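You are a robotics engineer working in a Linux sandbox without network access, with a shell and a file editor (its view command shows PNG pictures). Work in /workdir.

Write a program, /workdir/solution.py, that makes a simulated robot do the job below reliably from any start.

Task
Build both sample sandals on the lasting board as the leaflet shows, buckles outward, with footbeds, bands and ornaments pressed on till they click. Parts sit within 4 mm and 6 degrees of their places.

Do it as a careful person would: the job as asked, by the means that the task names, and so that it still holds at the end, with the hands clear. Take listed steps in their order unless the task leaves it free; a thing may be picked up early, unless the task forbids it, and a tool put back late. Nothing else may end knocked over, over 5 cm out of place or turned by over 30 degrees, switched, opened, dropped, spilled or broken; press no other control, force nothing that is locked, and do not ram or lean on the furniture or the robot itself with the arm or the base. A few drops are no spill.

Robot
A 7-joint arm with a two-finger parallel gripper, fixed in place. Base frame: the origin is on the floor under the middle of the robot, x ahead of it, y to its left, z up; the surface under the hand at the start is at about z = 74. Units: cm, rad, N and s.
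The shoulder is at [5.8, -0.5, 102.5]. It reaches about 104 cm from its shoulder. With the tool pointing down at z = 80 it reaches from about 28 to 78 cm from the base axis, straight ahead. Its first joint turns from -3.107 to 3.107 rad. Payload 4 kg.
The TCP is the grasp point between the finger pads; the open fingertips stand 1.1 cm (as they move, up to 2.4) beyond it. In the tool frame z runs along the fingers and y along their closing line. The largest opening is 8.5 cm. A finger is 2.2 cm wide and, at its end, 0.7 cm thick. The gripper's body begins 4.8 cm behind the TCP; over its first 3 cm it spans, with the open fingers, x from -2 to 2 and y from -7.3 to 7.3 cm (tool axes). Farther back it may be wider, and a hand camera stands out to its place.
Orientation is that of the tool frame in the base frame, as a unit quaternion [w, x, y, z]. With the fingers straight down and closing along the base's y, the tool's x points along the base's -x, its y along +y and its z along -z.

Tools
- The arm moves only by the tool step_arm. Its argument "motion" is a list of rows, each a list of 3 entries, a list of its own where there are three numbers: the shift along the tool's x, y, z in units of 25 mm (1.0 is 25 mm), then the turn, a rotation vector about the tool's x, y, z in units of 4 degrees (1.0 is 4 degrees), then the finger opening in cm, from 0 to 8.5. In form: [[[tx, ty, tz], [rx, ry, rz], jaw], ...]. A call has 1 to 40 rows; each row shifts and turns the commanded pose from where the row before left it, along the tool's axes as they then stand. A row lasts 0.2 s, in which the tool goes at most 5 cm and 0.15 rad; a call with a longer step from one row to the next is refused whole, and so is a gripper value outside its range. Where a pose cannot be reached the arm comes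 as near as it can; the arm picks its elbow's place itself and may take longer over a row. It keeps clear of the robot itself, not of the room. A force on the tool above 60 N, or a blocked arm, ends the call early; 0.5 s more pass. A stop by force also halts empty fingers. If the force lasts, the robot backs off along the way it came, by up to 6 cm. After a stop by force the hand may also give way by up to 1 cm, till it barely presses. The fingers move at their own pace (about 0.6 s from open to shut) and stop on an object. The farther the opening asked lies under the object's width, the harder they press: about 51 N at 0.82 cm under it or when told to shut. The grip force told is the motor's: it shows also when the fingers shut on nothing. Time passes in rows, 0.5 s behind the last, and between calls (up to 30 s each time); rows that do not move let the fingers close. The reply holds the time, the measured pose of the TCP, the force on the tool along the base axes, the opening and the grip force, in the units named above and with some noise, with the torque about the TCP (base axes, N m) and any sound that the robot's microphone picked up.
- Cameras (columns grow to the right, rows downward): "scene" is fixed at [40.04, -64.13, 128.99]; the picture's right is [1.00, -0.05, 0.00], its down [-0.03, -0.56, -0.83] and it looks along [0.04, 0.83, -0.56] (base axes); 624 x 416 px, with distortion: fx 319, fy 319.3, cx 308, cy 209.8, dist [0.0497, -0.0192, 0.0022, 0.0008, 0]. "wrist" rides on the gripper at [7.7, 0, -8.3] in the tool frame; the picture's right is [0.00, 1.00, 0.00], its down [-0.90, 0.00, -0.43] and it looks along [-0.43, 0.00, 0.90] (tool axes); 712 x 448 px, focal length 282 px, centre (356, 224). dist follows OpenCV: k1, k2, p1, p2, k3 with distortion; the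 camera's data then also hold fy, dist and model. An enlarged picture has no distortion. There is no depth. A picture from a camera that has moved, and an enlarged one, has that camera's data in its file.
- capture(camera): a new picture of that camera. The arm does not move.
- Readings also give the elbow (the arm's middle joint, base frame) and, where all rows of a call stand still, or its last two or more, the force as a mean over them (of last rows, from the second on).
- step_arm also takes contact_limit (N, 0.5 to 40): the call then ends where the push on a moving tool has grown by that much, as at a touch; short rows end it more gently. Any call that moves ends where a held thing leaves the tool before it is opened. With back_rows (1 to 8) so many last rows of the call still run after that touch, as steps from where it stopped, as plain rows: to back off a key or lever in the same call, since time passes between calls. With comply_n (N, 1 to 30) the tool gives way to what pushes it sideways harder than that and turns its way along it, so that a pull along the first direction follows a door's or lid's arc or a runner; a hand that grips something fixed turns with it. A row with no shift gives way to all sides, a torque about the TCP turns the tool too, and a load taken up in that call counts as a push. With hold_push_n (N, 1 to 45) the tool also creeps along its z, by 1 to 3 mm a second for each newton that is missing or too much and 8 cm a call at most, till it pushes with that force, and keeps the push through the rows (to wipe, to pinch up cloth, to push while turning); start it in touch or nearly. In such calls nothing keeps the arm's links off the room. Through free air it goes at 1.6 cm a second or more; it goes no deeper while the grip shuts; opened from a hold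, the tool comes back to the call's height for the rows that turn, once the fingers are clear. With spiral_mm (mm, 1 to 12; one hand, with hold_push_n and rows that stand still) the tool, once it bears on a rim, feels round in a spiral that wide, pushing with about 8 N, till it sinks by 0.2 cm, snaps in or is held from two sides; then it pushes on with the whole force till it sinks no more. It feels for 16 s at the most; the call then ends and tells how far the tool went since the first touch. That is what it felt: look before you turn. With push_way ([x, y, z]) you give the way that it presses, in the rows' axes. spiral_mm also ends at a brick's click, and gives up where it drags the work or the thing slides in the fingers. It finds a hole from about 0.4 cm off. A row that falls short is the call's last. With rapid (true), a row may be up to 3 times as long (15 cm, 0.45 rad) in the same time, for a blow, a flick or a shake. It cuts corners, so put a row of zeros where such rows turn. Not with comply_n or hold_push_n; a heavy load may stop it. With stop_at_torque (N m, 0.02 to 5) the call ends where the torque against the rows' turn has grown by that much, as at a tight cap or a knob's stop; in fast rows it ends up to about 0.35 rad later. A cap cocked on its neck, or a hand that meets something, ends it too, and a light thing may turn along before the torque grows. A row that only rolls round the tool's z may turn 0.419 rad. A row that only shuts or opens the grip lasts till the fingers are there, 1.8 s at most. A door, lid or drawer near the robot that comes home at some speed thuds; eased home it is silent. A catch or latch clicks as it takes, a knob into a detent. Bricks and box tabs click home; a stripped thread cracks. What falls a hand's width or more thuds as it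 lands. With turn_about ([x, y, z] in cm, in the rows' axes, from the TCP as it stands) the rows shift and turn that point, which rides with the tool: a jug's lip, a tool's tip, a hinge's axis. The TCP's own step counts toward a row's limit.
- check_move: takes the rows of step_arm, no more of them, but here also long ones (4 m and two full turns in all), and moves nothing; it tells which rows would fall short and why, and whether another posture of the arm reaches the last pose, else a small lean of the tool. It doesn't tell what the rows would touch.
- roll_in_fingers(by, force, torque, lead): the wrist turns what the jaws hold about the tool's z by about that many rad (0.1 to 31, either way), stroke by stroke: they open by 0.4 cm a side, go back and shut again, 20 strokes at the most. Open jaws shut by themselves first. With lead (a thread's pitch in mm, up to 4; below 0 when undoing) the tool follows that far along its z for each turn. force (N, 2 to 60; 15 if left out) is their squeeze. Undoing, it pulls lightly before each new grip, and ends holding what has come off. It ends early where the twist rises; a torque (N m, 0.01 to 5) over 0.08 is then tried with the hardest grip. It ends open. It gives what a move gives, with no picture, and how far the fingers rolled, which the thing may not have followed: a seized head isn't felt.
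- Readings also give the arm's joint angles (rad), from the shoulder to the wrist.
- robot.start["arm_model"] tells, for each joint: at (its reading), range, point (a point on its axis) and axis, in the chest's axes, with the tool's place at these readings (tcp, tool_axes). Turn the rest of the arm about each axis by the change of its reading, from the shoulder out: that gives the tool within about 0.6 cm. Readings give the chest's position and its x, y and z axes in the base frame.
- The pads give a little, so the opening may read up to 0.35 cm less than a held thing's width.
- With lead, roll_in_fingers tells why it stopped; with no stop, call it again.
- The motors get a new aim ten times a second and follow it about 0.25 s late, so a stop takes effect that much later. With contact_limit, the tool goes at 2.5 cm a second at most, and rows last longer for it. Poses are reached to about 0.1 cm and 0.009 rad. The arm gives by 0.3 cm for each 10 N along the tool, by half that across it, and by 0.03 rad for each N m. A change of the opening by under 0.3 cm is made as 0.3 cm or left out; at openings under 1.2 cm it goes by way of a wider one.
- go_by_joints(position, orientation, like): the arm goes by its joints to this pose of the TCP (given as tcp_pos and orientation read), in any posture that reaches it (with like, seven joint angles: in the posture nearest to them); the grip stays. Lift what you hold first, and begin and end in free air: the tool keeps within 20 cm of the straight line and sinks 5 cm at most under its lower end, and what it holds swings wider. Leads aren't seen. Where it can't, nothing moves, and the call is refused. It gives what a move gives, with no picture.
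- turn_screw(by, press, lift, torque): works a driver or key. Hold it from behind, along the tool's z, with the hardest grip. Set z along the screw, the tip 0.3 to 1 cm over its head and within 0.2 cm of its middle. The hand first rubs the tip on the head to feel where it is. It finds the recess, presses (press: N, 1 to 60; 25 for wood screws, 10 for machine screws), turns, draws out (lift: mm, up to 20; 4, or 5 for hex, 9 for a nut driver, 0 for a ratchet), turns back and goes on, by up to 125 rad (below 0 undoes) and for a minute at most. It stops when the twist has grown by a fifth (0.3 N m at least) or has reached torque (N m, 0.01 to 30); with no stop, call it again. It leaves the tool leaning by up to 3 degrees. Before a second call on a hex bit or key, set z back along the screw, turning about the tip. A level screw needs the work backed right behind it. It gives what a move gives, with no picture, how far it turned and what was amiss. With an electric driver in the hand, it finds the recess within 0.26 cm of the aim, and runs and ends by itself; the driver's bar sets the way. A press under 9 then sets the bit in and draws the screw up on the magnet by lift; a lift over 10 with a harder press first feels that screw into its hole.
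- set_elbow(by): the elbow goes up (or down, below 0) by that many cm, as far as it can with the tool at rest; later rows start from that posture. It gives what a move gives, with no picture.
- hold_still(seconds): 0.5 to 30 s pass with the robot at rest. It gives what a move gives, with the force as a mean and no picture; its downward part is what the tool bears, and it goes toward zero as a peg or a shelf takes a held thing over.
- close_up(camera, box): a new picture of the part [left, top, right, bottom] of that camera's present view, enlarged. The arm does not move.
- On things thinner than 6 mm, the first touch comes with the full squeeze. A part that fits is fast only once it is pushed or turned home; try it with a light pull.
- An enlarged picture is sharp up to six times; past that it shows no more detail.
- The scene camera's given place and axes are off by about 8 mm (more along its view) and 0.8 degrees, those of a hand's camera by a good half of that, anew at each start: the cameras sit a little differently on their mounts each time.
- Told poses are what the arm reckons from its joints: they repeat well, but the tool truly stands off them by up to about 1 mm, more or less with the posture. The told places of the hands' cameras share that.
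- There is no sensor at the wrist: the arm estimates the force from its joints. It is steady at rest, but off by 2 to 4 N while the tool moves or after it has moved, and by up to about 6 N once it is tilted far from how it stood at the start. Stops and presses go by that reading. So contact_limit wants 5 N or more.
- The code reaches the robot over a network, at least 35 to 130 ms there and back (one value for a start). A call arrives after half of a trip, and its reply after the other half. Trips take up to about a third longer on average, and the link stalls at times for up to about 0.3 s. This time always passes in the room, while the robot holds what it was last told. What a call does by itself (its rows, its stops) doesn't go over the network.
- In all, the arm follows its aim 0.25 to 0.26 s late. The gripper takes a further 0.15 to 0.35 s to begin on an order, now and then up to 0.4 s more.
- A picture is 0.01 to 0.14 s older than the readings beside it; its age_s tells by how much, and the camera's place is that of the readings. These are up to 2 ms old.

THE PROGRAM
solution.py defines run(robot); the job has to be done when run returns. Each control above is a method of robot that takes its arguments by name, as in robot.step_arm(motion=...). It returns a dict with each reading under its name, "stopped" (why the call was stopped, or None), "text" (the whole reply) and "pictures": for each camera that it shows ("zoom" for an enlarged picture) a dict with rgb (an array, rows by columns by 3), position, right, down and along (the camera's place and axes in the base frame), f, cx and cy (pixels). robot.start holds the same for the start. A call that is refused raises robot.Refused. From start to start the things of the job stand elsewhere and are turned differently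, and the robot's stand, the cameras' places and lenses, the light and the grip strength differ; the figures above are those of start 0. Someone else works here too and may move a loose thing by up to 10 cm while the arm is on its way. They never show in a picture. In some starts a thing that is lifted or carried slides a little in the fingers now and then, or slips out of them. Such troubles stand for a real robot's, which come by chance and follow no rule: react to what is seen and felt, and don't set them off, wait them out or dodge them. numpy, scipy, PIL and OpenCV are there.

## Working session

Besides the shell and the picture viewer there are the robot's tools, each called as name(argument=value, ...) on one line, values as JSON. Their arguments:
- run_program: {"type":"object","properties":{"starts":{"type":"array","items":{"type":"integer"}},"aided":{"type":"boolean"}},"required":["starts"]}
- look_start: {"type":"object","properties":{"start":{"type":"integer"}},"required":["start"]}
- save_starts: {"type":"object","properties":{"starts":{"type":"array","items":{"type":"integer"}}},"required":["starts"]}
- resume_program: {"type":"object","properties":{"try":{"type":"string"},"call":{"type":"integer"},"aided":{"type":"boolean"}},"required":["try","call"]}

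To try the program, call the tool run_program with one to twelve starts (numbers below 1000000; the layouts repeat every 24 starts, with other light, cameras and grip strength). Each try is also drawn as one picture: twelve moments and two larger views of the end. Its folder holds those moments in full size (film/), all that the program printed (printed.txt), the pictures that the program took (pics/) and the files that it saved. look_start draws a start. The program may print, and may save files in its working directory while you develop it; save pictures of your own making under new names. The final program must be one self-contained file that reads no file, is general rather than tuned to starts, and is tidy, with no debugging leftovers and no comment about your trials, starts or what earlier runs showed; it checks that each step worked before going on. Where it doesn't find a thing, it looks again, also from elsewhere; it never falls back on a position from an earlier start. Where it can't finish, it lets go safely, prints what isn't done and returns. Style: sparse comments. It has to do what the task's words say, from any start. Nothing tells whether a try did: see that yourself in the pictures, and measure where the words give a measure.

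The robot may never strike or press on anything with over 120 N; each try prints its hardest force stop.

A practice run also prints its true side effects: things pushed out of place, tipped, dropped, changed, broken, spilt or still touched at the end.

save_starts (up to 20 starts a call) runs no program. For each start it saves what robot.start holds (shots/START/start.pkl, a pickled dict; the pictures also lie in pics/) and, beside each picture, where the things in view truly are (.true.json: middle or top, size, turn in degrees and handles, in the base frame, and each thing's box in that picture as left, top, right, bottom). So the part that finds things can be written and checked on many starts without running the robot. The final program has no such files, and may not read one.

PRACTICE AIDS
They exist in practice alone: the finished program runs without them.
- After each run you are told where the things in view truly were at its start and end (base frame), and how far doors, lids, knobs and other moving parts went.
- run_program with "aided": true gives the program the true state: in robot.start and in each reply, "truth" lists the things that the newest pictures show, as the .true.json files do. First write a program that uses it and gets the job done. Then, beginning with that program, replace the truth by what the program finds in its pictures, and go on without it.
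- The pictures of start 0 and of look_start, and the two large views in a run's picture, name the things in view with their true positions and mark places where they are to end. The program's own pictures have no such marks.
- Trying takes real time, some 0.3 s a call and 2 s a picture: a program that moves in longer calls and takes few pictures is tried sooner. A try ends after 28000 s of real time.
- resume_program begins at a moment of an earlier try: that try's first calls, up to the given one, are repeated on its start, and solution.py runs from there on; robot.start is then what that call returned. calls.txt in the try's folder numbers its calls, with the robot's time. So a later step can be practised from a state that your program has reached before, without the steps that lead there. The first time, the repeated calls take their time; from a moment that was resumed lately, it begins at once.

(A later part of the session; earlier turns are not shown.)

```bash
cd /workdir; cat lg.sh; grep -n -v "^\[[0-9]*\] \(capture\|go_by\)" runs/058_start534/log.txt | sed -n '1,90p' | cut -c1-220
```

```text
#!/bin/bash
cat /workdir/runs/$1*/log.txt | sed 's/joints allow[^]]*\]//; s/mean force: \[[^]]*\]//; s/; the commanded pose now lies.*got//; s/the force on the tool changed by as much as was asked/TOUCH/; s/np.float64//g; s/contact_limit/cl/; s/    step_arm/ s/'
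1:[1]     step_arm 5  [54.6, 0.03, 110.06] F [0.9, -0.8, -0.6] gap 8.52 0.0  joints allow a turn about the tool's z of: [6.283, -0.698]
2:[1]     swing [-0.56, 0.68, -1.24, 1.12, 0.64, 1.73, 2.66] -> [0.0, 0.53, 0.0, 0.91, 0.0, 1.53, -0.0] [63.7, 0.3, 112.6]
3:[3] view 0
4:[3]     swing [-0.02, 0.53, -0.04, 0.91, 0.02, 1.53, -0.01] -> [0.38, 0.4, 0.0, 1.12, 0.06, 1.46, -0.38] [55.7, 17.6, 112.6]
5:[5] view 1
6:[5] leaflet (45.45,17.32,74.00 y90.1 t0.0) 0.89
7:[5]     swing [0.36, 0.4, -0.03, 1.12, 0.08, 1.47, -0.38] -> [0.03, 0.57, 0.0, 0.94, 0.35, 1.65, -1.57] [59.9, -9.2, 111.1]
8:[7] view 2
9:[7]     swing [0.02, 0.56, -0.01, 0.94, 0.36, 1.65, -1.57] -> [0.31, 0.37, 0.0, 1.62, -0.77, 0.88, 1.42] [53.1, 32.7, 105.0]
10:[9] view 3
11:[9]     swing [0.27, 0.38, -0.05, 1.62, -0.74, 0.87, 1.4] -> [0.41, 0.67, 0.0, 1.47, 0.32, 0.75, -0.87] [64.6, 18.1, 89.5]
12:[11] view 4
13:[11]     swing [0.41, 0.67, 0.02, 1.47, 0.3, 0.75, -0.85] -> [0.11, 0.8, 0.0, 1.02, -0.18, 1.31, 1.51] [66.3, 12.0, 93.6]
14:[13] view 5
15:[13]     swing [0.11, 0.8, 0.0, 1.02, -0.18, 1.31, 1.51] -> [0.43, 1.0, 0.0, 0.6, 0.16, 1.61, -2.0] [66.7, 22.8, 93.6]
16:[15] view 6
17:[15]     swing [0.45, 1.0, 0.06, 0.6, 0.11, 1.61, -1.98] -> [0.11, 0.78, 0.0, 0.95, -0.18, 1.39, 1.49] [66.3, 12.0, 96.6]
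18:[17] view 7
19:[17] leaflet (45.93,18.61,74.00 y90.0 t0.0) 0.71
20:[17]     swing [0.1, 0.78, -0.01, 0.95, -0.17, 1.39, 1.49] -> [0.4, 0.58, 0.0, 1.41, -0.0, 1.15, 1.69] [53.8, 20.3, 93.8]
21:[19] view 8
22:[19] identify left concho (50.27,26.25,74.00 y100.5 t0.0) 0.99
23:[19]     swing [0.39, 0.58, -0.01, 1.42, 0.01, 1.14, 1.68] -> [0.47, 0.69, 0.0, 1.26, -0.19, 1.16, 1.44] [54.7, 30.4, 92.6]
24:[21] view 9
25:[21] identify right instep band (54.66,33.55,75.10 y33.2 t90.0) 0.94
26:[21]     swing [0.44, 0.7, -0.04, 1.26, -0.16, 1.15, 1.42] -> [0.68, 0.83, 0.0, 1.0, -0.17, 1.25, 1.2] [52.5, 43.7, 92.6]
27:[23] view 10
28:[23] identify left flower (51.22,48.66,74.00 y117.3 t0.0) 1.0
29:[23]     swing [0.67, 0.83, -0.01, 1.0, -0.16, 1.25, 1.2] -> [0.73, 0.96, 0.0, 0.73, -0.16, 1.38, 1.13] [53.7, 48.8, 92.6]
30:[25] view 11
31:[25] identify right concho (52.23,53.88,74.00 y100.3 t0.0) 0.87
32:[25]     swing [0.72, 0.96, -0.0, 0.73, -0.15, 1.38, 1.13] -> [0.78, 0.8, 0.0, 1.05, -0.18, 1.25, 1.37] [46.4, 47.1, 92.6]
33:[27] view 12
34:[27] identify right toe band (44.94,51.70,75.00 y124.3 t90.0) 0.91
35:[27]     swing [0.78, 0.8, 0.01, 1.06, -0.18, 1.24, 1.37] -> [0.75, 0.91, 0.0, 1.0, -0.54, 1.03, 1.32] [48.1, 57.7, 91.0]
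36:[29] view 13
37:[29] identify left buckle band (45.42,62.30,75.00 y-126.6 t90.0) 0.99
38:[29]     swing [0.73, 0.91, -0.04, 1.0, -0.5, 1.03, 1.31] -> [0.26, 0.6, -0.02, 1.49, -0.31, 0.88, 0.92] [58.7, 22.9, 92.4]
39:[30]     swing [0.26, 0.6, -0.02, 1.49, -0.31, 0.88, 0.93] -> [-0.2, 0.28, -0.0, 1.97, -0.12, 0.73, 0.54] [46.6, -5.8, 92.6]
40:[32] view 14
41:[32] identify left toe band (50.30,-4.45,75.00 y-107.2 t90.0) 0.9
42:[32]     swing [-0.21, 0.28, 0.0, 1.98, -0.12, 0.73, 0.55] -> [-0.31, 0.21, -0.0, 2.0, -0.0, 0.93, 0.83] [38.3, -10.3, 93.8]
43:[34] view 15
44:[34] identify right flower (44.17,-7.27,74.00 y108.4 t0.0) 1.0
45:[34]     swing [-0.3, 0.21, 0.01, 2.0, -0.0, 0.92, 0.83] -> [-0.64, 0.45, -0.0, 1.71, -0.14, 0.85, 0.73] [46.9, -26.7, 92.6]
46:[36] view 16
47:[36] identify right buckle band (52.40,-24.94,75.00 y8.3 t90.0) 0.95
48:[36]     swing [-0.64, 0.45, 0.01, 1.7, -0.14, 0.86, 0.73] -> [-0.61, 0.66, -0.0, 1.32, -0.07, 1.0, 0.38] [56.0, -32.8, 92.6]
49:[38] view 17
50:[38] identify left instep band (64.35,-34.43,75.10 y85.3 t90.0) 0.99
51:[38] CHECKPOINT survey
52:[38] advance left outsole (67.46,1.44,74.00 y90.8 t0.0) direct 0.96 here 0.48 final 0.48
53:[38] pick [ 2.6  -0.18  2.19] width 5.59 lean 0.0
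54:[39]     step_arm 3  [56.06, -32.83, 92.59] F [-0.2, 0.0, 0.7] gap 6.99 0.0  mean force: [-0.24, -0.02, 0.57] joints allow a turn about the tool's z of: [4.014, -3.316]
55:[39]     swing [-0.61, 0.66, 0.0, 1.32, -0.08, 1.0, 0.39] -> [0.02, 0.98, 0.0, 0.98, 0.0, 1.18, 0.03] [70.1, 1.3, 82.7]
56:[41] view 18
57:[41] sight (67.46,1.44,74.00 y90.8 t0.0) (67.67,1.54,74.00 y91.0 t0.0) 0.93
58:[42]     step_arm 1  [70.3, 1.43, 81.76] F [1.6, -0.3, 1.7] gap 7.05 0.3  joints allow a turn about the tool's z of: [3.491, -3.491]
59:[43]     step_arm 14 {'contact_limit': 6} [70.33, 1.37, 76.45] F [0.6, 0.0, 4.1] gap 7.05 0.8  joints allow a turn about the tool's z of: [3.491, -3.491]
60:[44]     step_arm 3  [70.39, 1.53, 76.93] F [-0.4, 0.3, 9.9] gap 4.68 1.7  mean force: [-0.1, 0.36, 8.05] joints allow a turn about the tool's z of: [3.491, -3.491]
61:[45]     step_arm 3  [70.43, 1.56, 76.93] F [1.8, -1.0, 0.9] gap 7.05 0.0  mean force: [1.15, -0.89, 1.15] joints allow a turn about the tool's z of: [3.491, -3.491]
62:[45] TROUBLE the fingers missed it
63:[46]     step_arm 2  [70.24, 1.4, 79.22] F [0.2, -0.4, 0.2] gap 7.05 0.0  joints allow a turn about the tool's z of: [3.491, -3.491]
64:[46] CHECKPOINT left outsole
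65:[47]     step_arm 3  [70.25, 1.4, 79.21] F [1.5, -0.3, 0.8] gap 8.52 0.1  mean force: [1.25, -0.36, 0.71] joints allow a turn about the tool's z of: [3.491, -3.491]
66:[47]     swing [0.01, 1.03, -0.01, 1.0, 0.01, 1.11, 0.03] -> [-0.11, 0.65, -0.0, 0.97, -0.28, 1.31, 0.94] [69.9, 1.3, 105.5]
67:[49] view 19
68:[49]     swing [-0.12, 0.65, -0.03, 0.97, -0.26, 1.31, 0.93] -> [0.19, 0.63, 0.0, 1.0, -0.21, 1.22, 0.64] [68.7, 18.0, 105.5]
69:[51] view 20
70:[51] board [-0.12 0.26 -0.00 | 0.0 -0.0 0.0] 1.0
71:[51]     swing [0.18, 0.63, -0.02, 1.0, -0.19, 1.22, 0.63] -> [0.09, 0.56, 0.0, 1.27, -0.25, 1.05, 0.79] [66.1, 12.3, 101.0]
72:[53] view 21
73:[53]     swing [0.06, 0.56, -0.05, 1.27, -0.22, 1.05, 0.77] -> [0.17, 0.19, 0.0, 2.0, -0.11, 0.43, 0.18] [53.9, 9.6, 98.8]
74:[55] view 22
75:[55]     swing [0.16, 0.18, -0.01, 2.01, -0.12, 0.43, 0.19] -> [0.1, 0.93, 0.0, 0.53, -0.0, 1.68, -1.15] [70.7, 6.7, 99.9]
76:[57] view 23
77:[57]     swing [0.1, 0.93, 0.02, 0.53, -0.02, 1.68, -1.14] -> [0.81, 0.87, 0.0, 1.02, 0.67, 1.5, -1.99] [58.6, 27.7, 96.1]
78:[59] view 24
79:[59] fallen (np.float64(1.0), np.float64(0.83), np.float64(1.16)) (np.float64(1.0), np.float64(0.75), np.float64(1.04)) (np.float64(1.0), np.float64(0.65), np.float64(0.91)) (np.float64(0.99), np.float64(0.63), np.flo
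80:[59] study left outsole [66.95, 12.9, 75.7] [53, 55, 57, 59] (74.31,2.90,74.34 y89.9 t0.7) 0.83
81:[59] CHECKPOINT study
82:[59] advance left outsole (74.31,2.90,74.34 y89.9 t0.7) direct 1.34 here 0.81 final 0.48
83:[59] pick [ 2.59 -0.19  2.31] width 5.59 lean 8.0
84:[60]     step_arm 3  [58.56, 27.75, 96.09] F [1.0, -0.3, 0.2] gap 7.05 0.1  mean force: [0.95, -0.24, 0.24] joints allow a turn about the tool's z of: [1.92, -5.236]
85:[60]     swing [0.83, 0.87, 0.04, 1.02, 0.64, 1.5, -1.98] -> [0.04, 1.06, 0.0, 0.8, -0.0, 1.14, -0.0] [76.9, 2.7, 83.2]
86:[62] view 25
87:[62] sight (74.31,2.90,74.34 y89.9 t0.7) (74.41,3.10,74.33 y89.5 t0.7) 0.64
88:[63]     step_arm 1  [76.97, 2.87, 82.15] F [1.0, -0.9, 0.9] gap 7.05 0.1  joints allow a turn about the tool's z of: [3.316, -3.316]
89:[64]     step_arm 14 {'contact_limit': 6} [77.04, 2.93, 77.15] F [0.5, -1.6, 1.8] gap 7.05 0.0 stopped in row 14: the force on the tool changed by as much as was asked; the commanded pose now lies on the row's line, a
90:[65]     step_arm 2 {'contact_limit': 6} [77.06, 2.91, 77.13] F [0.6, -1.3, 1.3] gap 7.05 0.1 stopped in row 2: the force on the tool changed by as much as was asked; the commanded pose now lies on the row's line, as 
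```

```bash
cd /workdir; ./lg.sh 058_start534 | sed -n '90,150p' | cut -c1-200; ls runs/058_start534/pics | head -30; cat dev.py | head -60
```

```text
[65]  s 2 {'cl': 6} [77.06, 2.91, 77.13] F [0.6, -1.3, 1.3] gap 7.05 0.1 stopped in row 2: TOUCH
[65] TROUBLE the fingers came down on something
[66]  s 2  [77.01, 2.96, 80.14] F [1.5, -0.5, 1.2] gap 7.05 0.0  
[66] CHECKPOINT left outsole
[67]  s 3  [77.0, 2.93, 80.14] F [1.6, -1.0, 0.9] gap 8.52 0.1   
[67]     swing [0.04, 1.1, -0.01, 0.83, 0.01, 1.09, -0.02] -> [-0.07, 0.88, -0.0, 0.53, -0.26, 1.5, 0.85] [76.6, 2.9, 105.5]
[69] view 26
[69]     swing [-0.08, 0.88, -0.02, 0.53, -0.25, 1.5, 0.84] -> [0.19, 0.63, 0.0, 1.0, -0.21, 1.22, 0.64] [68.7, 18.0, 105.5]
[71] view 27
[71] board [-0.11 0.26 -0.00 | 0.0 -0.0 -0.0] 1.0
[71] peaks ([72.9, 3.3], 0.4)
[71]     swing [0.18, 0.63, -0.02, 1.0, -0.19, 1.22, 0.63] -> [-0.08, 0.72, -0.0, 1.02, -0.29, 1.18, 0.95] [72.1, 2.7, 99.6]
[73] view 28
[73]     swing [-0.1, 0.72, -0.03, 1.02, -0.26, 1.18, 0.94] -> [-0.4, 0.91, -0.0, 0.79, -0.52, 1.52, 1.75] [69.4, -9.9, 97.4]
[75] view 29
[75]     swing [-0.41, 0.91, -0.03, 0.8, -0.49, 1.51, 1.74] -> [0.13, 0.83, 0.0, 0.79, -0.0, 1.52, 2.23] [67.8, 8.1, 98.5]
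[77] view 30
[77]     swing [0.12, 0.83, -0.03, 0.79, 0.03, 1.52, 2.22] -> [-0.24, 0.56, -0.0, 0.74, -0.44, 1.55, 0.97] [68.1, -1.5, 119.7]
[79] view 31
[79] fallen ((1.0), (0.82), (1.14)) ((0.99), (0.65), (0.9))
[79] study left outsole [73.06, 3.08, 75.0] [73, 75, 77, 79] (74.44,3.03,74.08 y89.9 t0.2) 0.82
[79] CHECKPOINT study
[79] advance left outsole (74.44,3.03,74.08 y89.9 t0.2) direct 4.14 here 2.04 final 1.08
[79] drag (74.44,3.03,77.25 y-177.5 t180.0) [-4.7 -1.7  0. ]
[80]  s 3  [68.14, -1.58, 119.71] F [2.2, -3.0, 2.6] gap 0.85 0.0   
[80]     swing [-0.23, 0.56, 0.02, 0.74, -0.46, 1.55, 0.98] -> [0.04, 1.11, 0.0, 0.66, 0.0, 1.37, -1.57] [74.4, 3.0, 83.8]
[82] view 32
[82] sight (74.44,3.03,74.08 y89.9 t0.2) (74.50,3.02,74.09 y89.7 t0.2) 0.78
[83]  s 1  [74.51, 3.04, 82.82] F [1.2, -1.4, 0.7] gap 0.85 0.0  
[84]  s 12 {'cl': 6} [74.53, 3.05, 78.29] F [1.2, -0.2, 0.7] gap 0.85 0.1  
[85]  s 11 {'cl': 6} [74.54, 3.04, 77.3] F [1.0, 0.1, 2.7] gap 0.85 0.2 stopped in row 11: TOUCH
[86]  s 4 {'cl': 6} [74.53, 3.04, 77.3] F [0.0, -0.2, 2.1] gap 0.85 0.2 stopped in row 4: TOUCH
[87]  s 1  [74.53, 3.04, 77.29] F [-0.4, -0.2, 3.7] gap 0.85 0.6  
[88]  s 9  [69.96, 1.32, 77.25] F [3.8, 0.6, 3.7] gap 0.85 0.0  
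[89]  s 2  [69.81, 1.28, 80.56] F [2.4, -0.4, 0.5] gap 0.85 0.2  
[90]  s 3  [69.84, 1.28, 80.6] F [1.9, -0.4, 0.0] gap 8.52 0.0   
[90]     swing [0.02, 1.0, 0.0, 1.01, -0.0, 1.13, -1.54] -> [0.16, 0.65, 0.0, 0.96, 0.29, 1.33, -0.99] [69.8, 1.6, 105.5]
[92] view 33
[92] CHECKPOINT left outsole
[92] advance left outsole (70.44,1.50,74.00 y89.6 t0.0) direct 2.16 here 1.08 final 1.08
[92] pick [ 4.6  -0.13  2.2 ] width 5.51 lean -0.0
[93]  s 3  [69.77, 1.62, 105.45] F [1.8, -0.5, -0.3] gap 6.92 0.0   
[93]     swing [0.16, 0.66, -0.01, 0.96, 0.29, 1.33, -0.99] -> [0.02, 1.14, 0.0, 0.63, 0.0, 1.37, -0.01] [75.0, 1.3, 82.7]
[95] view 34
[95] sight (70.44,1.50,74.00 y89.6 t0.0) (70.24,1.49,74.00 y89.5 t0.0) 0.92
[96]  s 1  [74.87, 1.38, 81.76] F [1.0, -0.9, 0.4] gap 6.92 0.0  
[97]  s 14 {'cl': 6} [74.81, 1.33, 76.21] F [1.3, -1.1, 1.1] gap 6.92 0.1  
[98]  s 3  [74.86, 1.3, 76.37] F [1.4, -0.9, 3.1] gap 4.97 17.3   
[99]  s 5  [74.82, 1.35, 82.69] F [0.5, -0.6, -1.7] gap 4.97 16.5  
[99] hover [ 0.2 -7.5 -8. ]
[99]     swing [0.01, 1.13, -0.02, 0.65, 0.02, 1.36, -0.01] -> [0.02, 1.1, 0.0, 0.56, -0.0, 1.48, -0.0] [74.8, 1.2, 87.7]
[100]     swing [0.01, 1.1, -0.02, 0.55, 0.02, 1.48, -0.0] -> [0.3, 1.11, 0.0, 0.6, 0.0, 1.43, -0.29] [71.7, 20.2, 86.1]
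[102] view 35
[102] in hand 12 [-0.02 -0.09 -0.10 | 0.1 0.2 0.1] 0.87
[102] hover [ 0.2 -7.5 -3.3]
[102]     swing [0.3, 1.11, -0.01, 0.59, 0.01, 1.44, -0.29] -> [0.3, 1.15, 0.0, 0.66, 0.0, 1.33, -0.29] [71.7, 20.1, 81.3]
[104] view 36
[104] in hand 12 [-0.01 -0.02 -0.05 | -0.0 0.3 0.1] 0.87
[104] base (67.05,18.10,74.00 y88.8 t0.0) [-0.06 0.14 0.02 | -0.0 0.0 -0.0] 0.8
[105]  s 4  [71.56, 12.78, 81.29] F [0.7, -1.5, -0.8] gap 4.97 16.3  
[106]  s 7 {'cl': 6} [71.52, 12.68, 78.66] F [1.6, -0.6, -1.2] gap 4.97 16.7  
000_scene.json
000_scene.png
000_wrist.json
000_wrist.png
004_zoom.json
004_zoom.png
006_zoom.json
006_zoom.png
009_zoom.json
009_zoom.png
012_zoom.json
012_zoom.png
015_zoom.json
015_zoom.png
018_zoom.json
018_zoom.png
021_zoom.json
021_zoom.png
024_zoom.json
024_zoom.png
027_zoom.json
027_zoom.png
029_zoom.json
029_zoom.png
032_zoom.json
032_zoom.png
034_zoom.json
034_zoom.png
037_zoom.json
037_zoom.png
import json,glob,os,sys,pickle,time,numpy as np,cv2
for f in sorted(glob.glob('/workdir/src/*.py')): exec(compile(open(f).read(),f,'exec'))
np.set_printoptions(precision=3,suppress=True,linewidth=160)
def save(ims,cols=2,sc=1,f='/workdir/tmp/a.png'):
    ims=[cv2.resize(np.ascontiguousarray(i if i.ndim==3 else np.dstack([i]*3)).astype('uint8'),None,fx=sc,fy=sc,interpolation=cv2.INTER_AREA) for i in ims]
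    h=max(i.shape[0] for i in ims); w=max(i.shape[1] for i in ims); M=np.zeros(((len(ims)+cols-1)//cols*h,cols*w,3),'uint8')
    for k,i in enumerate(ims): M[k//cols*h:k//cols*h+i.shape[0],k%cols*w:k%cols*w+i.shape[1]]=i
    cv2.imwrite(f,np.ascontiguousarray(M[:,:,::-1]))
def overlay(v,items,k=1):
    im=cv2.resize(np.ascontiguousarray((255*(np.clip(v.rgb,0,255)/255.)**.75).astype('uint8')),None,fx=k,fy=k,interpolation=cv2.INTER_CUBIC)
    for it in items:
        shape,T=it[:2]
        try: e=Edges(v,shape,T,.1,it[2] if len(it)>2 else ())
        except Trouble: continue
        t,w=e.found(np.zeros(len(e.index)),1.5); hit=(np.abs(t)<max(1.2,.04*e.scale))&(w>.03)
        for p,h in zip(e.pixels,hit): cv2.circle(im,tuple(np.round((p*k-.5)*16).astype(int)),16,(0,255,0) if h else (255,0,255),-1,cv2.LINE_AA,4)
    return im
from dev_kin import CAM
def loadview(run,n,E=np.eye(4),gap=8.5):
    f=[x for x in glob.glob(f'/workdir/runs/{run}*/pics/{n:03d}_*.png') if 'scene' not in x][0]
    c=json.load(open(f[:-3]+'json')); c['rgb']=cv2.imread(f)[:,:,::-1]
    return View([c],told_camera(c)@inv(CAM),CAM,E,gap)
def rdir(run): return sorted(glob.glob(f'/workdir/runs/{run}*'),key=len)[0]
def state(run):
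    d=pickle.load(open(rdir(run)+'/state.pkl','rb')); V=[]
    for x in d['views']:
        v=View.__new__(View); v.grain=1; v.__dict__.update(x); v.rgb=v.rgb.astype('float32'); V.append(v)
    d['views']=V; return d
class Fake:
    class Refused(Exception): pass
    def __init__(s,n): s.start=pickle.load(open(f'/workdir/shots/{n%24}/start.pkl','rb'))
def bench_of(run,cls=None):
    d=state(run); n=int(rdir(run).split('start')[1].split('_')[0]); b=(cls or Bench)(Fake(n))
    for k in 'board leaflet table edge lasts camera'.split(): setattr(b,k,d[k])
    b.eyes.correction=d['correction']; b.eyes.mount=d['mount'] if 'mount' in d else d['mounts'][0]; b.arm.joints=d['joints']
    for p,T,dn in zip(b.parts,d['poses'],d['done']): p.pose=T; p.done=dn
    b.views=d['views']; b.n=n
    if b.lasts and np.shape(b.lasts[0])!=(4,4): b.map_table(b.views[1:4])
    return b
def truth(n):
    T={}
    for c in ['scene','wrist']:
        for t in json.load(open(f'/workdir/shots/{n%24}/pics/000_{c}.true.json'))['things']: T[(t['name'],tuple(t['centre']))]=t
    return list(T.values())
def check(b):
    out=[]
    for p in b.parts:
        if p.pose is None: out.append(p.name+' LOST'); continue
        c=apply(p.pose,(p.points.min(0)+p.points.max(0))/2)
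        ts=[t for t in truth(b.n) if (p.name==t['name'] if p.kind in THICKNESS else p.kind in t['name'])]
        if not ts: out.append(p.name+' ?'); continue
        t=min(ts,key=lambda t:np.linalg.norm(c-t['centre'])); per=360 if p.kind in THICKNESS else 180 if p.kind in BANDS else 45 if p.kind=='flower' else 1e-3
        dy=(np.degrees(heading(p.pose[:,1]))-t['yaw']+per/2)%per-per/2; e=c-t['centre']
        out.append(f"{p.side:+d}{p.kind[:3]}({e[0]:.1f},{e[1]:.1f},{dy:.0f})")
    return ' '.join(out)
def log(*a): pass
def show(T): return ''
def tw(T): return ''
def checkpoint(*a): pass
def from_ck(run,call,cls):
```

```bash
cd /workdir; ./lg.sh 058_start539 | grep -n -B12 -A14 "TROUBLE" | cut -c1-200
```

```text
142-[96] view 30
143-[96] inspect [0.03 -0.02 0.03 | 0.0 -0.1 0.1] 0.96
144-[96] miss 0.05 0.04 False
145-[96] CHECKPOINT left midsole
146-[96] advance right midsole (70.34,-10.32,74.00 y88.8 t0.0) direct 0.26 here 0.13 final 0.13
147-[96] pick [2.6  0.18 2.19] width 5.59 lean 0.0
148-[97]  s 3  [69.64, 12.54, 85.07] F [1.0, -1.5, -1.2] gap 7.05 0.0   
149-[97]     swing [0.19, 0.76, -0.06, 1.46, 0.2, 0.57, -0.33] -> [-0.15, 1.09, -0.0, 0.74, -0.0, 1.31, 0.1] [72.9, -10.2, 82.7]
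150-[99] view 31
151-[99] sight (70.34,-10.32,74.00 y88.8 t0.0) (70.31,-10.31,74.00 y88.7 t0.0) 1.0
152-[100]  s 1  [72.97, -10.19, 81.64] F [1.6, -0.7, 2.5] gap 7.05 0.0  
153-[101]  s 14 {'cl': 6} [72.94, -10.18, 76.57] F [-0.7, -0.2, 6.1] gap 7.08 1.3  
154:[101] TROUBLE the fingers came down on something
155-[102]  s 2  [72.9, -10.2, 79.19] F [0.4, -0.3, -0.1] gap 7.05 0.0  
156-[102] CHECKPOINT right midsole
157-[103]  s 3  [72.9, -10.2, 79.17] F [1.3, 0.2, -0.5] gap 8.53 0.0   
158-[103]     swing [-0.16, 1.12, -0.01, 0.79, 0.0, 1.23, 0.1] -> [-0.62, 0.64, -0.0, 1.22, -0.73, 1.24, 1.64] [65.1, -17.9, 103.5]
159-[105] view 32
160-[105]     swing [-0.64, 0.64, -0.04, 1.22, -0.71, 1.23, 1.62] -> [0.19, 0.64, 0.0, 0.99, -0.21, 1.23, 0.64] [68.9, 17.9, 105.5]
161-[107] view 33
162-[107] board [-0.00 -0.05 -0.00 | 0.0 -0.0 -0.0] 1.0
163-[107] peaks ([78.2, -7.4], 0.41)
164-[107]     swing [0.19, 0.64, 0.02, 0.99, -0.23, 1.23, 0.65] -> [-0.32, 0.48, -0.0, 1.61, -0.46, 0.66, 0.9] [65.2, -10.8, 97.7]
165-[109] view 34
166-[109]     swing [-0.32, 0.48, 0.01, 1.61, -0.48, 0.67, 0.92] -> [-0.12, 0.83, -0.0, 0.52, -0.04, 1.44, 0.12] [78.0, -7.3, 108.5]
167-[111] view 35
168-[111]     swing [-0.12, 0.83, 0.01, 0.52, -0.06, 1.44, 0.13] -> [0.31, 1.05, 0.0, 0.49, 0.52, 1.62, -1.59] [74.7, 5.6, 97.7]
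--
377-[251] sight (39.29,48.97,75.10 y-5.6 t90.0) (39.27,49.01,75.10 y-5.4 t90.0) 0.93
378-[252]  s 1  [39.39, 50.61, 81.95] F [-0.7, -0.3, 1.4] gap 6.15 0.1  
379-[253]  s 14 {'cl': 6} [39.43, 50.6, 76.43] F [-1.5, 0.9, 0.5] gap 6.15 0.0  
380-[254]  s 3  [39.41, 50.7, 76.43] F [0.9, 0.1, 1.3] gap 4.67 38.1   
381-[255]  s 5  [39.43, 50.62, 82.98] F [0.8, 0.1, -2.1] gap 4.67 38.5  
382-[255] put down (56.00,48.65,75.10 y180.0 t90.0)
383-[255]     swing [1.0, 0.95, -0.01, 1.06, 0.04, 1.2, 0.45] -> [0.73, 1.07, 0.0, 0.79, -0.06, 1.24, -2.28] [56.0, 46.9, 82.9]
384-[257] view 60
385-[257] in hand 0 [0.03 0.01 0.01 | 0.2 -0.2 0.3] 0.99
386-[258]  s 2  [56.02, 47.0, 79.37] F [0.5, -0.1, 2.2] gap 4.67 38.4  
387-[259]  s 7 {'cl': 6} [56.06, 47.06, 78.17] F [1.3, 0.4, 1.8] gap 4.67 37.9 stopped in row 7: TOUCH
388-[260]  s 3 {'cl': 6} [56.11, 47.06, 78.15] F [0.6, 2.5, 2.9] gap 4.67 38.2 stopped in row 3: TOUCH
389:[260] TROUBLE something lies where it was to be put down
390-[261]  s 2  [55.95, 46.99, 81.08] F [0.4, -0.4, -0.7] gap 4.67 38.3  
391-[261] CHECKPOINT right instep band
392-[261]     swing [0.74, 1.09, 0.02, 0.8, -0.08, 1.2, -2.27] -> [1.0, 0.97, 0.0, 1.09, 0.03, 1.14, 0.46] [39.4, 50.6, 80.5]
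393-[263]  s 14 {'cl': 6} [39.45, 50.61, 76.44] F [0.8, 0.2, 0.3] gap 4.67 38.5  
394-[264]  s 3  [39.44, 50.59, 76.4] F [-0.3, 0.9, -0.4] gap 6.09 0.1   
395-[265]  s 4  [39.41, 50.59, 82.83] F [0.3, 1.1, -1.2] gap 6.09 0.0  
396-[266]  s 3  [39.42, 50.6, 82.84] F [0.4, 1.1, -0.8] gap 8.47 0.0   
397-[266]     swing [0.99, 0.95, -0.03, 1.07, 0.06, 1.19, 0.45] -> [0.99, 0.77, 0.0, 0.72, 0.04, 1.49, -0.2] [43.1, 54.3, 105.0]
398-[268] view 61
399-[268]     swing [0.98, 0.77, -0.01, 0.71, 0.04, 1.5, -0.2] -> [0.19, 0.64, 0.0, 0.99, -0.21, 1.23, 0.64] [69.0, 17.9, 105.5]
400-[270] view 62
401-[270] board [-0.12 -0.05 -0.00 | 0.0 0.0 -0.0] 0.99
402-[270]     swing [0.16, 0.64, -0.04, 0.99, -0.18, 1.23, 0.63] -> [0.31, 0.56, 0.0, 1.06, -0.0, 1.53, -0.05] [57.2, 16.6, 105.7]
403-[272] view 63
```

```bash
cd /workdir; cat src/g_eyes.py src/h_find.py
```

```text
# ---------------------------------------------------------------- taking pictures

EXPOSURES = 12


def dark_share(picture):
    return (np.max(picture['rgb'], -1) < 14).mean()


class Eyes:
    """The wrist camera: where to look from, and how it really sits on the hand."""

    def __init__(self, arm):
        self.arm, self.correction = arm, np.eye(4)
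        self.hard_light = dark_share(arm.robot.start['pictures']['scene']) > 0.12
        self.lens = arm.robot.start['pictures']['wrist']
        self.size = np.array(self.lens['rgb'].shape[1::-1])
        self.mount = inv(arm.tool) @ told_camera(self.lens)

    def pixels(self, points):
        """Where points, given in the tool frame, appear in the whole picture."""
        q = apply(inv(self.mount @ self.correction), points)
        return self.lens['f'] * q[..., :2] / np.maximum(q[..., 2:], 0.1) + [self.lens['cx'], self.lens['cy']]

    def misses(self, points):
        """Which points, given in the tool frame, are out of the picture or behind the hand."""
        pixels = self.pixels(points)
        outside = ((pixels < 10) | (pixels > self.size - 10)).any(-1)
        return outside | behind_hand(self.mount[:3, 3], points, self.arm.gap)

    def look(self, points=None):
        """A picture from here, enlarged on the points if there are any."""
        zoom = 1
        if points is not None:
            pixels = np.clip(self.pixels(apply(inv(self.arm.tool), points)), 0, self.size)
            low, high = pixels.min(0), pixels.max(0)
            zoom = min(5, *(self.size / (high - low + 1)))
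        box = None
        if zoom >= 1.1:
            half = self.size / zoom / 2
            middle = np.clip((low + high) / 2, half, self.size - half)
            box = np.round(np.r_[middle - half, middle + half]).astype(int).tolist()
        pictures = [self.shoot(box)]
        # What lies in deep shadow drowns in the grain of a single picture.
        if self.hard_light and dark_share(pictures[0]) > 0.03:
            pictures += [self.shoot(box) for _ in range(EXPOSURES - 1)]
        # The arm steers by its own reading of the TCP, but the picture tells its axes more finely.
        tool = pose((told_camera(pictures[-1]) @ inv(self.mount))[:3, :3], self.arm.tool[:3, 3])
        return View(pictures, tool, self.mount, self.correction, self.arm.gap)

    def shoot(self, box):
        if box is None:
            return self.arm.robot.capture(camera='wrist')['pictures']['wrist']
        return self.arm.robot.close_up(camera='wrist', box=box)['pictures']['zoom']

    def viewpoint(self, room, points, distance, yaw=None, avoid=()):
        """A tool pose that shows the points from about that distance and, as far as may be, from above."""
        middle, mount = (points.min(0) + points.max(0)) / 2, self.mount
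        yaws, pitch, row, far = grid(np.radians(range(0, 360, 15)), np.radians(range(-30, 51, 10)),
                                     (-0.45, -0.25, 0.0), (1, 1.25, 1.6)).T
        R = pointing_down(yaws, pitch)
        rays = (R @ mount[:3, :3] @ unit(np.c_[0 * row, row, 1 + 0 * row])[..., None])[..., 0]
        eyes = middle - distance * far[:, None] * rays
        tools = pose(R, eyes - R @ mount[:3, 3])
        joints, slack = joints_for(tools)
        keep = (slack > 0) & (rays[:, 2] < -0.6)
        tools, joints, rays, eyes, yaws, far = (a[keep] for a in (tools, joints, rays, eyes, yaws, far))
        hidden = self.misses((points - tools[:, None, :3, 3]) @ tools[:, :3, :3])
        for share in (0.1, 0.2, 0.35, 0.5, 0.7):
            hidden |= room.to_leaflet(points + share * (eyes[:, None] - points)) <= 0
        cost = (10 * hidden.mean(1) + 4 * (1 + rays[:, 2]) + 1.5 * (far - 1)
                + 0.15 * np.abs(joints - self.arm.joints).max(1))
        if yaw is not None:
            cost += 1 - np.cos(yaws - yaw)
        for view in avoid:
            cost += 3 * np.exp(-np.linalg.norm(eyes - view.camera[:3, 3], axis=1) / 6)
        for some in np.array_split(np.argsort(cost), len(cost) // 100 + 1):
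            good = some[room.allows(tools[some], self.arm.gap, over=2.0, beside=2.2)]
            if len(good):
                return tools[good[0]]
        raise Trouble('there is no place to look from')

    def calibrate(self, views, shape, places):
        """Finds the camera's correction from views of one thing on the table; returns that thing's pose."""
        seen = [Edges(view, shape, place, 0.15) for view, place in zip(views, places)]
        found = [e.found(np.zeros(len(e.index)), 1.5) for e in seen]

        def misses(v):
            parts = [(e.moved(planar(*v[6:]), e.view.told @ twist(v[:6])) - target) * np.sqrt(weight) / e.scale
                     for e, (target, weight) in zip(seen, found)]
            return np.concatenate(parts + [0.1 * v[:3], 5 * v[3:6]])

        guess = np.r_[np.zeros(6), places[0][:2, 3], heading(places[0][:, 0])]
        v = least_squares(misses, guess, loss='soft_l1', f_scale=0.05).x
        self.correction = twist(v[:6])
        for view in views:
            view.camera = view.told @ self.correction
        return planar(*v[6:])


# ---------------------------------------------------------------- finding things
# Colours are (lightness, greenness, blueness) on a log scale, less those of the table.

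TINTS = {'outsole': [(-0.42, -0.19, -0.54), (-0.67, -0.15, -0.05)],
         'midsole': [(0.06, -0.07, -0.62), (0.6, -0.15, -0.06)],
         'footbed': [(0.14, -0.1, -0.57), (0.44, -0.11, -0.16)],
         'band': [(-0.49, -0.42, -0.58), (-0.48, -0.19, 0.31)],
         'concho': [(-0.45, 0.07, -0.89), (-0.12, -0.15, -0.02)],
         'flower': [(0.51, -0.14, -0.05), (0.19, 0.09, -0.95)]}
BOARD_TINT, RECESS_TINT, LAST_TINT = (0.3, -0.15, 0.03), (-0.25, -0.14, 0.19), (0.2, 0.15, -1.1)
PALE = 0.4  # lighter things may be overexposed and show no colour


def tint_of(part):
    return TINTS[part.kind.split()[-1]][part.side == RIGHT]


def tints(rgb, grain=1):
    log = np.log(rgb + 6 * grain ** 0.7)
    red, green, blue = np.moveaxis(log, -1, 0)
    return np.stack([log.mean(-1), green - (red + blue) / 2, blue - red], -1)


def tint_gap(colours, tint):
    return np.linalg.norm(np.subtract(colours, tint) / (0.25, 0.04, 0.08), axis=-1)


def table_tint(views):
    colours = np.vstack([tints(view.rgb[::3, ::3]).reshape(-1, 3) for view in views])
    green = (colours[:, 1] > 0.09) & (np.abs(colours[:, 2] + 0.15) < 0.55) & (colours[:, 0] > 3.7)
    if green.mean() < 0.02:
        raise Trouble('the table is not in view')
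    return np.median(colours[green], 0)


def in_sight(view, room, points):
    """Which points the view shows, steeply enough and clear of the leaflet."""
    rays = view.camera[:3, 3] - points
    seen = view.shows(points) & (unit(rays)[..., 2] > 0.5)
    for share in np.linspace(0, 1, 30):
        seen &= room.to_leaflet(points + share * rays) > 1.0
    return seen


class Chart:
    """A view redrawn on a level plane around a point."""

    def __init__(self, view, room, table, middle, half, scale):
        self.view, self.scale, self.z, self.origin = view, scale, middle[2], middle[:2] - half
        count = 4 * int(half * scale / 2)
        self.points = self.places(grid(np.arange(count), np.arange(count))[:, ::-1]).reshape(count, count, 3)
        seen = in_sight(view, room, self.points[2::4, 2::4])
        self.seen = cv2.resize(seen.astype(np.float32), (count, count)) > 0.99
        rgb = view.sample(view.project(self.points))
        self.colours, self.glare = tints(rgb, view.grain) - table, (rgb.max(-1) > 245) & (rgb.min(-1) > 200)
        _, green, blue = np.moveaxis(self.colours, -1, 0)
        self.bare = self.seen & (green > -0.06) & (blue > -0.3) & (blue < 0.15)
        self.readings, self.shaded = [self.colours], view.grain < 1
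        if self.shaded:
            self.even_out()
        else:
            if self.bare.sum() > 20 * scale ** 2:
                self.colours[..., 0] -= np.percentile(self.colours[self.bare, 0], 60)
            self.plain = self.bare & (np.abs(self.colours[..., 0]) < 0.6)

    def even_out(self):
        """Tells bare table in deep shadows, which take on the hue of what is near, and takes these shadows out."""
        light, green, blue = np.moveaxis(self.colours, -1, 0)
        around = cv2.medianBlur(np.clip(170 + 50 * light, 0, 255).astype(np.uint8), int(5 * self.scale) | 1) / 50 - 3.4
        shade, least_green = self.seen & (light < -0.8), np.interp(light, (-2, -1.4), (-0.13, -0.07))
        self.bare[shade] = ((green > least_green) & (blue > -0.7) & (light < around + 0.4))[shade]
        self.plain = shrunk(self.bare & (cv2.blur(green, (3, 3)) > -0.06), 1)
        weight = self.plain * np.exp(2 * light)
        sums = np.dstack([self.colours * weight[..., None], weight]).astype(np.float32)
        sums = sum(cv2.GaussianBlur(sums, (0, 0), reach * self.scale) / reach ** 5 for reach in (1, 3))
        self.colours = self.colours - sums[..., :3] / (sums[..., 3:] + 1e-9)
        self.readings += [self.colours, self.colours * (1, 0.75, 0.7)]  # dim colours come out deeper

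    def places(self, pixels):
        return np.c_[self.origin + (pixels + 0.5) / self.scale, np.full(len(pixels), self.z)]

    def pixels(self, points):
        """Where the camera sees points on the plane."""
        eye = self.view.camera[:3, 3]
        flat = eye + (points - eye) * (self.z - eye[2]) / np.minimum(points[..., 2:] - eye[2], -1)
        return (flat[..., :2] - self.origin) * self.scale - 0.5

    def like(self, tint, slack=1):
        gap = tint_gap(self.readings, tint).min(0) * ~(self.glare & (tint[0] > PALE))
        return np.clip(2.5 - gap / slack, 0, 1) * (self.seen & ~self.bare)

    def outlines(self, hulls, T):
        faces = []
        for hull in hulls:
            low, high = (self.pixels(apply(T, ring)) for ring in hull)
            faces += [low, high, *np.stack([low, high, np.roll(high, 1, 0), np.roll(low, 1, 0)], 1)]
        return faces

    def mask(self, hulls, T):
        return drawn(self.outlines(hulls, T), self.seen.shape) > 0

    def blobs(self, mask, least, most=np.inf):
        """The pixels of each patch whose area lies in the given range."""
        _, labels, stats, _ = cv2.connectedComponentsWithStats(mask.astype(np.uint8))
        areas = stats[:, cv2.CC_STAT_AREA] / self.scale ** 2
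        return [labels == k for k in range(1, len(areas)) if least < areas[k] < most]

    def matches(self, evidence, hulls, poses, rim, within=None):
        """For each pose: how well the outline can be slid onto the evidence, and the pose that gives."""
        found = []
        for T in poses:
            outlines = self.outlines(hulls, T)
            corners = np.vstack(outlines)
            low = np.floor(corners.min(0) - rim * self.scale - 1)
            size = np.ceil(corners.max(0) + rim * self.scale + 2 - low).astype(int)
            inside = drawn([outline - low for outline in outlines], size[::-1])
            around = swollen(drawn([hull_of(corners - low)], size[::-1]), rim * self.scale)
            hit, near = (cv2.filter2D(evidence.astype(np.float32), -1, kernel.astype(np.float32),
                                      borderType=cv2.BORDER_CONSTANT) for kernel in (inside, around))
            score = 2 * hit / (inside.sum() + near) * (1 if within is None else within)
            at = np.unravel_index(score.argmax(), score.shape)[::-1]
            found.append((score.max(), shift(*(at - size // 2 - low) / self.scale) @ T))
        return sorted(found, key=lambda match: -match[0])


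def fit_level(views, shape, guess, play, angle, others=()):
    """Like fit, for a thing that can only slide and turn on a level surface."""
    level = pose(guess[:3, :3].T, shape.points.mean(0))
    return fit(views, shape, guess, [play, play, 0.02, 0.001, 0.001, angle], level, others)


def fit_any_height(view, shape, guess, play):
    """Like fit_level, with a camera whose place along its view is not yet known."""
    best, ray = (guess, 0), unit(guess[:3, 3] - view.camera[:3, 3])
    for depth in (0, 0.7, -0.7, 1.4, -1.4, 2.1, -2.1):
        with contextlib.suppress(Trouble):
            found = fit([view], shape, shift(*depth * ray) @ guess, [play, play, 0.5, 0.01, 0.01, 0.045 * play])
            best = max(best, found, key=lambda other: other[1])
        if best[1] > 0.9:
            break
    return best


def spot_board(chart, shape):
    """The board's pose if the chart shows it."""
    hulls = [[np.c_[outline, np.full(len(outline), BOARD_TOP)]] * 2 for outline in recesses()]
    poses = [planar(*chart.view.camera[:2, 3], yaw) for yaw in np.radians(range(0, 360, 5))]
    fits = []
    for score, T in chart.matches(chart.like(RECESS_TINT), hulls, poses, 1.0)[:1]:
        if score > 0.5:
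            fits = [fit_any_height(chart.view, shape, T @ planar(0, 0, yaw, 0), 1.5) for yaw in (0, np.pi)]
    T, share = max(fits, key=lambda found: found[1], default=(None, 0))
    return T if share > 0.45 else None


def spot_sole(chart, free, part):
    """How well the chart shows the sole, and where."""
    evidence = chart.like(tint_of(part), 2 if chart.shaded else 1) * free
    poses = [planar(*chart.view.camera[:2, 3], yaw) for yaw in np.radians(range(0, 360, 6))]
    for _ in range(3):
        if evidence.sum() < 70 * chart.scale ** 2:
            break
        score, guess = chart.matches(evidence, part.shape.hulls[:1], poses, 0.6)[0]
        if score < 0.65:
            break
        with contextlib.suppress(Trouble):
            T, share = max((fit_level([chart.view], part.shape, guess @ planar(0, 0, yaw, 0), 1.2, 0.08)
                            for yaw in (0, np.pi)), key=lambda found: found[1])
            if share > 0.5 and sole_kind(chart, part, T) == part.kind:
                return score + share, T
        evidence = evidence * ~chart.mask(part.shape.hulls, guess)
    return 0, None


def sole_kind(chart, part, T):
    """Which sole of the part's outline lies at T: the outsole is told by its colour, the others by holes or slots."""
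    colour = np.median(chart.colours[chart.mask(part.shape.hulls, T) & chart.seen], 0)
    if min(THICKNESS, key=lambda kind: tint_gap(colour, TINTS[kind][part.side == RIGHT])) == 'outsole':
        return 'outsole'
    holes = darkness(chart.view, [(x, 0) for x in PEGS], T)
    slots = darkness(chart.view, [(x, part.side * y + leg) for x, y, half, _, _ in BANDS.values()
                                  for leg in (-half, half)], T)
    return 'midsole' if holes > slots else 'footbed'


def darkness(view, holes, T):
    """How much darker than the rest of its top a sole is where there would be holes."""
    points = apply(T, np.c_[holes, np.full(len(holes), 0.9)][:, None] + grid((0, 1.9), (0,), (0,)))
    light = tints(view.sample(view.project(points)))[view.shows(points).all(1), :, 0]
    return np.median(light[:, 1] - light[:, 0]) if len(light) else 0


def buckle_righted(view, part, T):
    """The pose T of a part; for a buckle band turned half round if the buckle shows on the other leg."""
    if part.kind != 'buckle band':
        return T
    other = T @ pose(HALF_TURN)
    this_leg, other_leg = (support([view], part.shape, place, marks=True) for place in (T, other))
    log('buckle', round(this_leg, 2), round(other_leg, 2))  #DEV
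    return other if other_leg > this_leg + 0.1 else T


def identify(chart, evidence, place, parts):
    """Which of the small parts lies at the place, how, and how well that fits."""
    within = np.linalg.norm(chart.points - place, axis=-1) < 3.5
    guesses, fits = [], []
    # In hard light a band tints its own shadow.
    readings = [evidence, evidence & (chart.colours[..., 0] > -1)][:1 + chart.shaded]
    for part, evidence in itertools.product({part.kind: part for part in parts}.values(), readings):
        for rest in part.rests[:3 if part.kind in BANDS else 1]:
            span = 360 // len(part.symmetries) if rest[2, 2] > 0.9 else 360
            poses = [planar(*place[:2], yaw) @ rest for yaw in np.radians(range(0, span, 10))]
            guesses.append((*chart.matches(evidence, part.shape.hulls, poses, 0.7, within)[0], part))
    for score, guess, part in guesses:
        if score > max(0.5, max(other[0] for other in guesses) - 0.2):
            with contextlib.suppress(Trouble):
                T, share = fit_level([chart.view], part.shape, guess, 0.4, 0.15)
                trim = support([chart.view], part.shape, T, marks=True) if part.kind in BANDS else 0.5
                fits += [(score + 2 * share + 0.4 * trim, T, share, part.kind, part.shape)] * int(share > 0.4)
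    if not fits:
        return None, None, 0
    _, T, share, kind, shape = max(fits, key=lambda found: found[0])
    blue = np.median(chart.colours[chart.mask(shape.hulls, T), 2])
    side = LEFT if {'concho': blue < -0.35, 'flower': blue > -0.45}.get(kind, blue < -0.02) else RIGHT
    return next((part for part in parts if (part.kind, part.side) == (kind, side)), None), T, share
```

```bash
cd /workdir; cat src/hh_fallen.py; ./final.sh; awk 'length>120{print FILENAME": "FNR": "length}' solution.py; python3 -m pyflakes solution.py 2>&1 | head; grep -n "open(\|pickle\|import\|truth\|log(\|show(\|checkpoint" solution.py
```

```text
# ---------------------------------------------------------------- finding a part that has fallen

def hue_gap(colours, tint):
    """How far colours are from the tint, or from a deeper shade of it."""
    seen, hue = (np.subtract(colour, BOARD_TINT)[..., 1:] * (2.5, 1) for colour in (colours, tint))
    depth = np.clip(seen @ hue / (hue @ hue), 1, 2)
    return np.linalg.norm(seen - depth[..., None] * hue, axis=-1)


class Clues:
    """What a chart shows of a part's colour, and of edges, that the known things do not account for.

    things: the shape, pose and colour of each known thing, the low ones first.
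    """

    def __init__(self, chart, part, things):
        self.chart, scale, tint = chart, chart.scale, tint_of(part)
        tolerance = 0.1 + 0.35 * hue_gap(BOARD_TINT, tint)
        alike, lines = np.zeros((2, *chart.seen.shape), np.uint8)
        for shape, T, other in things:
            outlines = chart.outlines(shape.hulls, T)
            alike[drawn(outlines, alike.shape) > 0] = hue_gap(other, tint) < 1.3 * tolerance
            cv2.polylines(lines, [np.round(outline).astype(np.int32) for outline in outlines], True, 1)
        alike, clear = swollen(alike, 0.3 * scale), ~swollen(~chart.seen, 0.3 * scale)
        coloured = (hue_gap(chart.colours, tint) < tolerance) | chart.glare & (tint[0] > PALE)
        coloured = cv2.medianBlur(coloured.astype(np.uint8), 3) > 0
        edges = cv2.Canny(np.clip(128 + 100 * chart.colours, 0, 255).astype(np.uint8), 30, 70) > 0
        edges &= clear & ~swollen(lines, 0.25 * scale)
        signs = coloured & clear & (~alike | swollen(edges, 0.15 * scale))
        self.density = cv2.GaussianBlur(signs.astype(np.float32), (0, 0), part.size / 4 * scale)
        self.blind = (coloured & alike) | ~clear
        self.to_signs, self.to_edges = (cv2.distanceTransform((~mask).astype(np.uint8), cv2.DIST_L2, 3) / scale
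                                        for mask in (signs, edges))

    def at(self, image, points):
        pixels = np.clip((self.chart.pixels(points) + 0.5).astype(np.int32), 0, len(image) - 1)
        return image[pixels[..., 1], pixels[..., 0]]

    def peaks(self):
        """Places where signs of the part gather, and how densely."""
        highest = (self.density > 0.06) & (self.density == cv2.dilate(self.density, np.ones((9, 9))))
        return list(zip(self.chart.points[highest], self.density[highest]))

    def agreement(self, blur):
        colour, edge = (1 / (1 + (distance / blur) ** 2) for distance in (self.to_signs, self.to_edges))
        return np.maximum(colour, 0.6 * self.blind) + edge


def likely_poses(clues, ground, part, place, count=320):
    """Tumbles the part about the place till it agrees with the clues; returns the best of the different outcomes."""
    random, shape, size = np.random.default_rng(0), part.shape, part.size
    middle = shape.points.mean(0)
    some = random.permutation(np.flatnonzero(~shape.marks & ~shape.smooth))[:80]
    points, faces = shape.points[some] - middle, (shape.faces_a[some], shape.faces_b[some])
    R = Rotation.from_quat(random.normal(size=(count, 4))).as_matrix()
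    p = place + random.normal(0, size / 12, (count, 3))
    # Some of the trials keep to the ways in which the part rests on a level surface.
    level = np.arange(24 * len(part.rests)).reshape(-1, 24)
    R[level] = turn(Z, np.radians(range(0, 360, 15))) @ np.array(part.rests)[:, None, :3, :3]

    def rating(R, p, images):
        world = points @ np.swapaxes(R, 1, 2) + p[:, None]
        total = -np.clip((ground.height(world) - world[..., 2]).max(1) - 0.1, 0, 1)
        for c, image in zip(clues, images):
            eye = ((c.chart.view.camera[:3, 3] - p)[:, None] @ R)[:, 0]
            facing = (eye @ faces[0].T > 0) | (eye @ faces[1].T > 0)
            total += (c.at(image, world) * facing).sum(1) / (facing.sum(1) + 1) / len(clues)
        return total

    for blur in np.geomspace(size / 10, 0.08, 4):
        images = [c.agreement(blur) for c in clues]
        score = rating(R, p, images)
        for _ in range(70):
            moves, turns = random.normal(size=(2, count, 3)) * random.uniform(0.1, 1.2, (2, count, 1)) * blur
            turns[level, :2] = 0
            new_R, new_p = Rotation.from_rotvec(turns * 2.5 / size).as_matrix() @ R, p + moves
            new_score = rating(new_R, new_p, images)
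            better = new_score > score
            R[better], p[better], score[better] = new_R[better], new_p[better], new_score[better]
    outcomes = pose(R, p) @ shift(*-middle)
    poses = [outcomes[group[score[group].argmax()]] for group in level]
    for T in outcomes[np.argsort(-score)[:120]]:
        if len(poses) < len(level) + 4 and all(mismatch(part, T, other).max() > 0.4 for other in poses):
            poses.append(T)
    return poses


def mismatch(part, A, B):
    """How far apart two poses of a part are at most: sideways, and in height."""
    errors = [np.abs(apply(A, part.points) - apply(B @ turned, part.points)) for turned in part.symmetries]
    return np.array(min((np.linalg.norm(error[:, :2], axis=1).max(), error[:, 2].max()) for error in errors))


def meeting_point(clues, ground, part, place):
    """The point near the place at which the signs in the different views meet."""
    across = np.arange(-3 - part.size / 4, 3.1 + part.size / 4, 0.3)
    spots = grid(place[0] + across, place[1] + across, np.arange(TABLE + 0.5, TABLE + 10, 0.3))
    density = np.sort([c.at(c.density, spots) for c in clues], 0)[:-1].prod(0)
    density *= np.abs(spots[:, 2] - ground.height(spots) - 1.5) < 3
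    return spots[density.argmax()]


def spot_fallen(views, ground, part, guesses, others):
    """The pose near one of the guesses that fits the views best, and how well."""
    middle, size = shift(*part.shape.points.mean(0)), part.size
    other_way = OVERTURNED @ shift(z=0.3) if part.kind in ORNAMENTS else pose(HALF_TURN)
    fits = [(None, 0, 0)]
    for guess in guesses:
        for T in [guess, guess @ other_way][:1 + (part.kind in (*ORNAMENTS, 'buckle band'))]:
            with contextlib.suppress(Trouble):
                T = fit(views, part.shape, T, [0.2] * 3 + [0.4 / size] * 3, middle, others)[0]
                centre = (T @ middle)[:3, 3]
                if centre[2] < ground.height(centre) - 0.15 or part.kind in THICKNESS and T[2, 2] < 0:
                    continue
                # Each view sees it a little elsewhere.
                alone = [fit([view], part.shape, T, [0.1] * 3 + [0.01] * 3, middle, others, False) for view in views]
                share = np.mean([share for _, share in alone])
                marks = np.mean([support([view], part.shape, S, others, True) for view, (S, _) in zip(views, alone)])
                # The soles have one outline; only their pegs, holes and slots tell them apart.
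                if marks > 0.4 or part.kind not in THICKNESS:
                    fits.append((T, share, share + 0.5 * marks))
    log('fallen', *[(round(T[2, 2], 2), round(a, 2), round(b, 2)) for T, a, b in sorted(fits[1:], key=lambda f: -f[2])[:6]])  #DEV
    return max(fits, key=lambda found: found[2])[:2]
2323 solution.py
0
python3.13: No module named pyflakes
2:import contextlib
3:import copy
4:import functools
5:import itertools
7:import cv2
8:import numpy as np
9:from scipy.optimize import least_squares
10:from scipy.sparse.csgraph import dijkstra
11:from scipy.spatial import KDTree
12:from scipy.spatial.transform import Rotation
1013:    log = np.log(rgb + 6 * grain ** 0.7)
```

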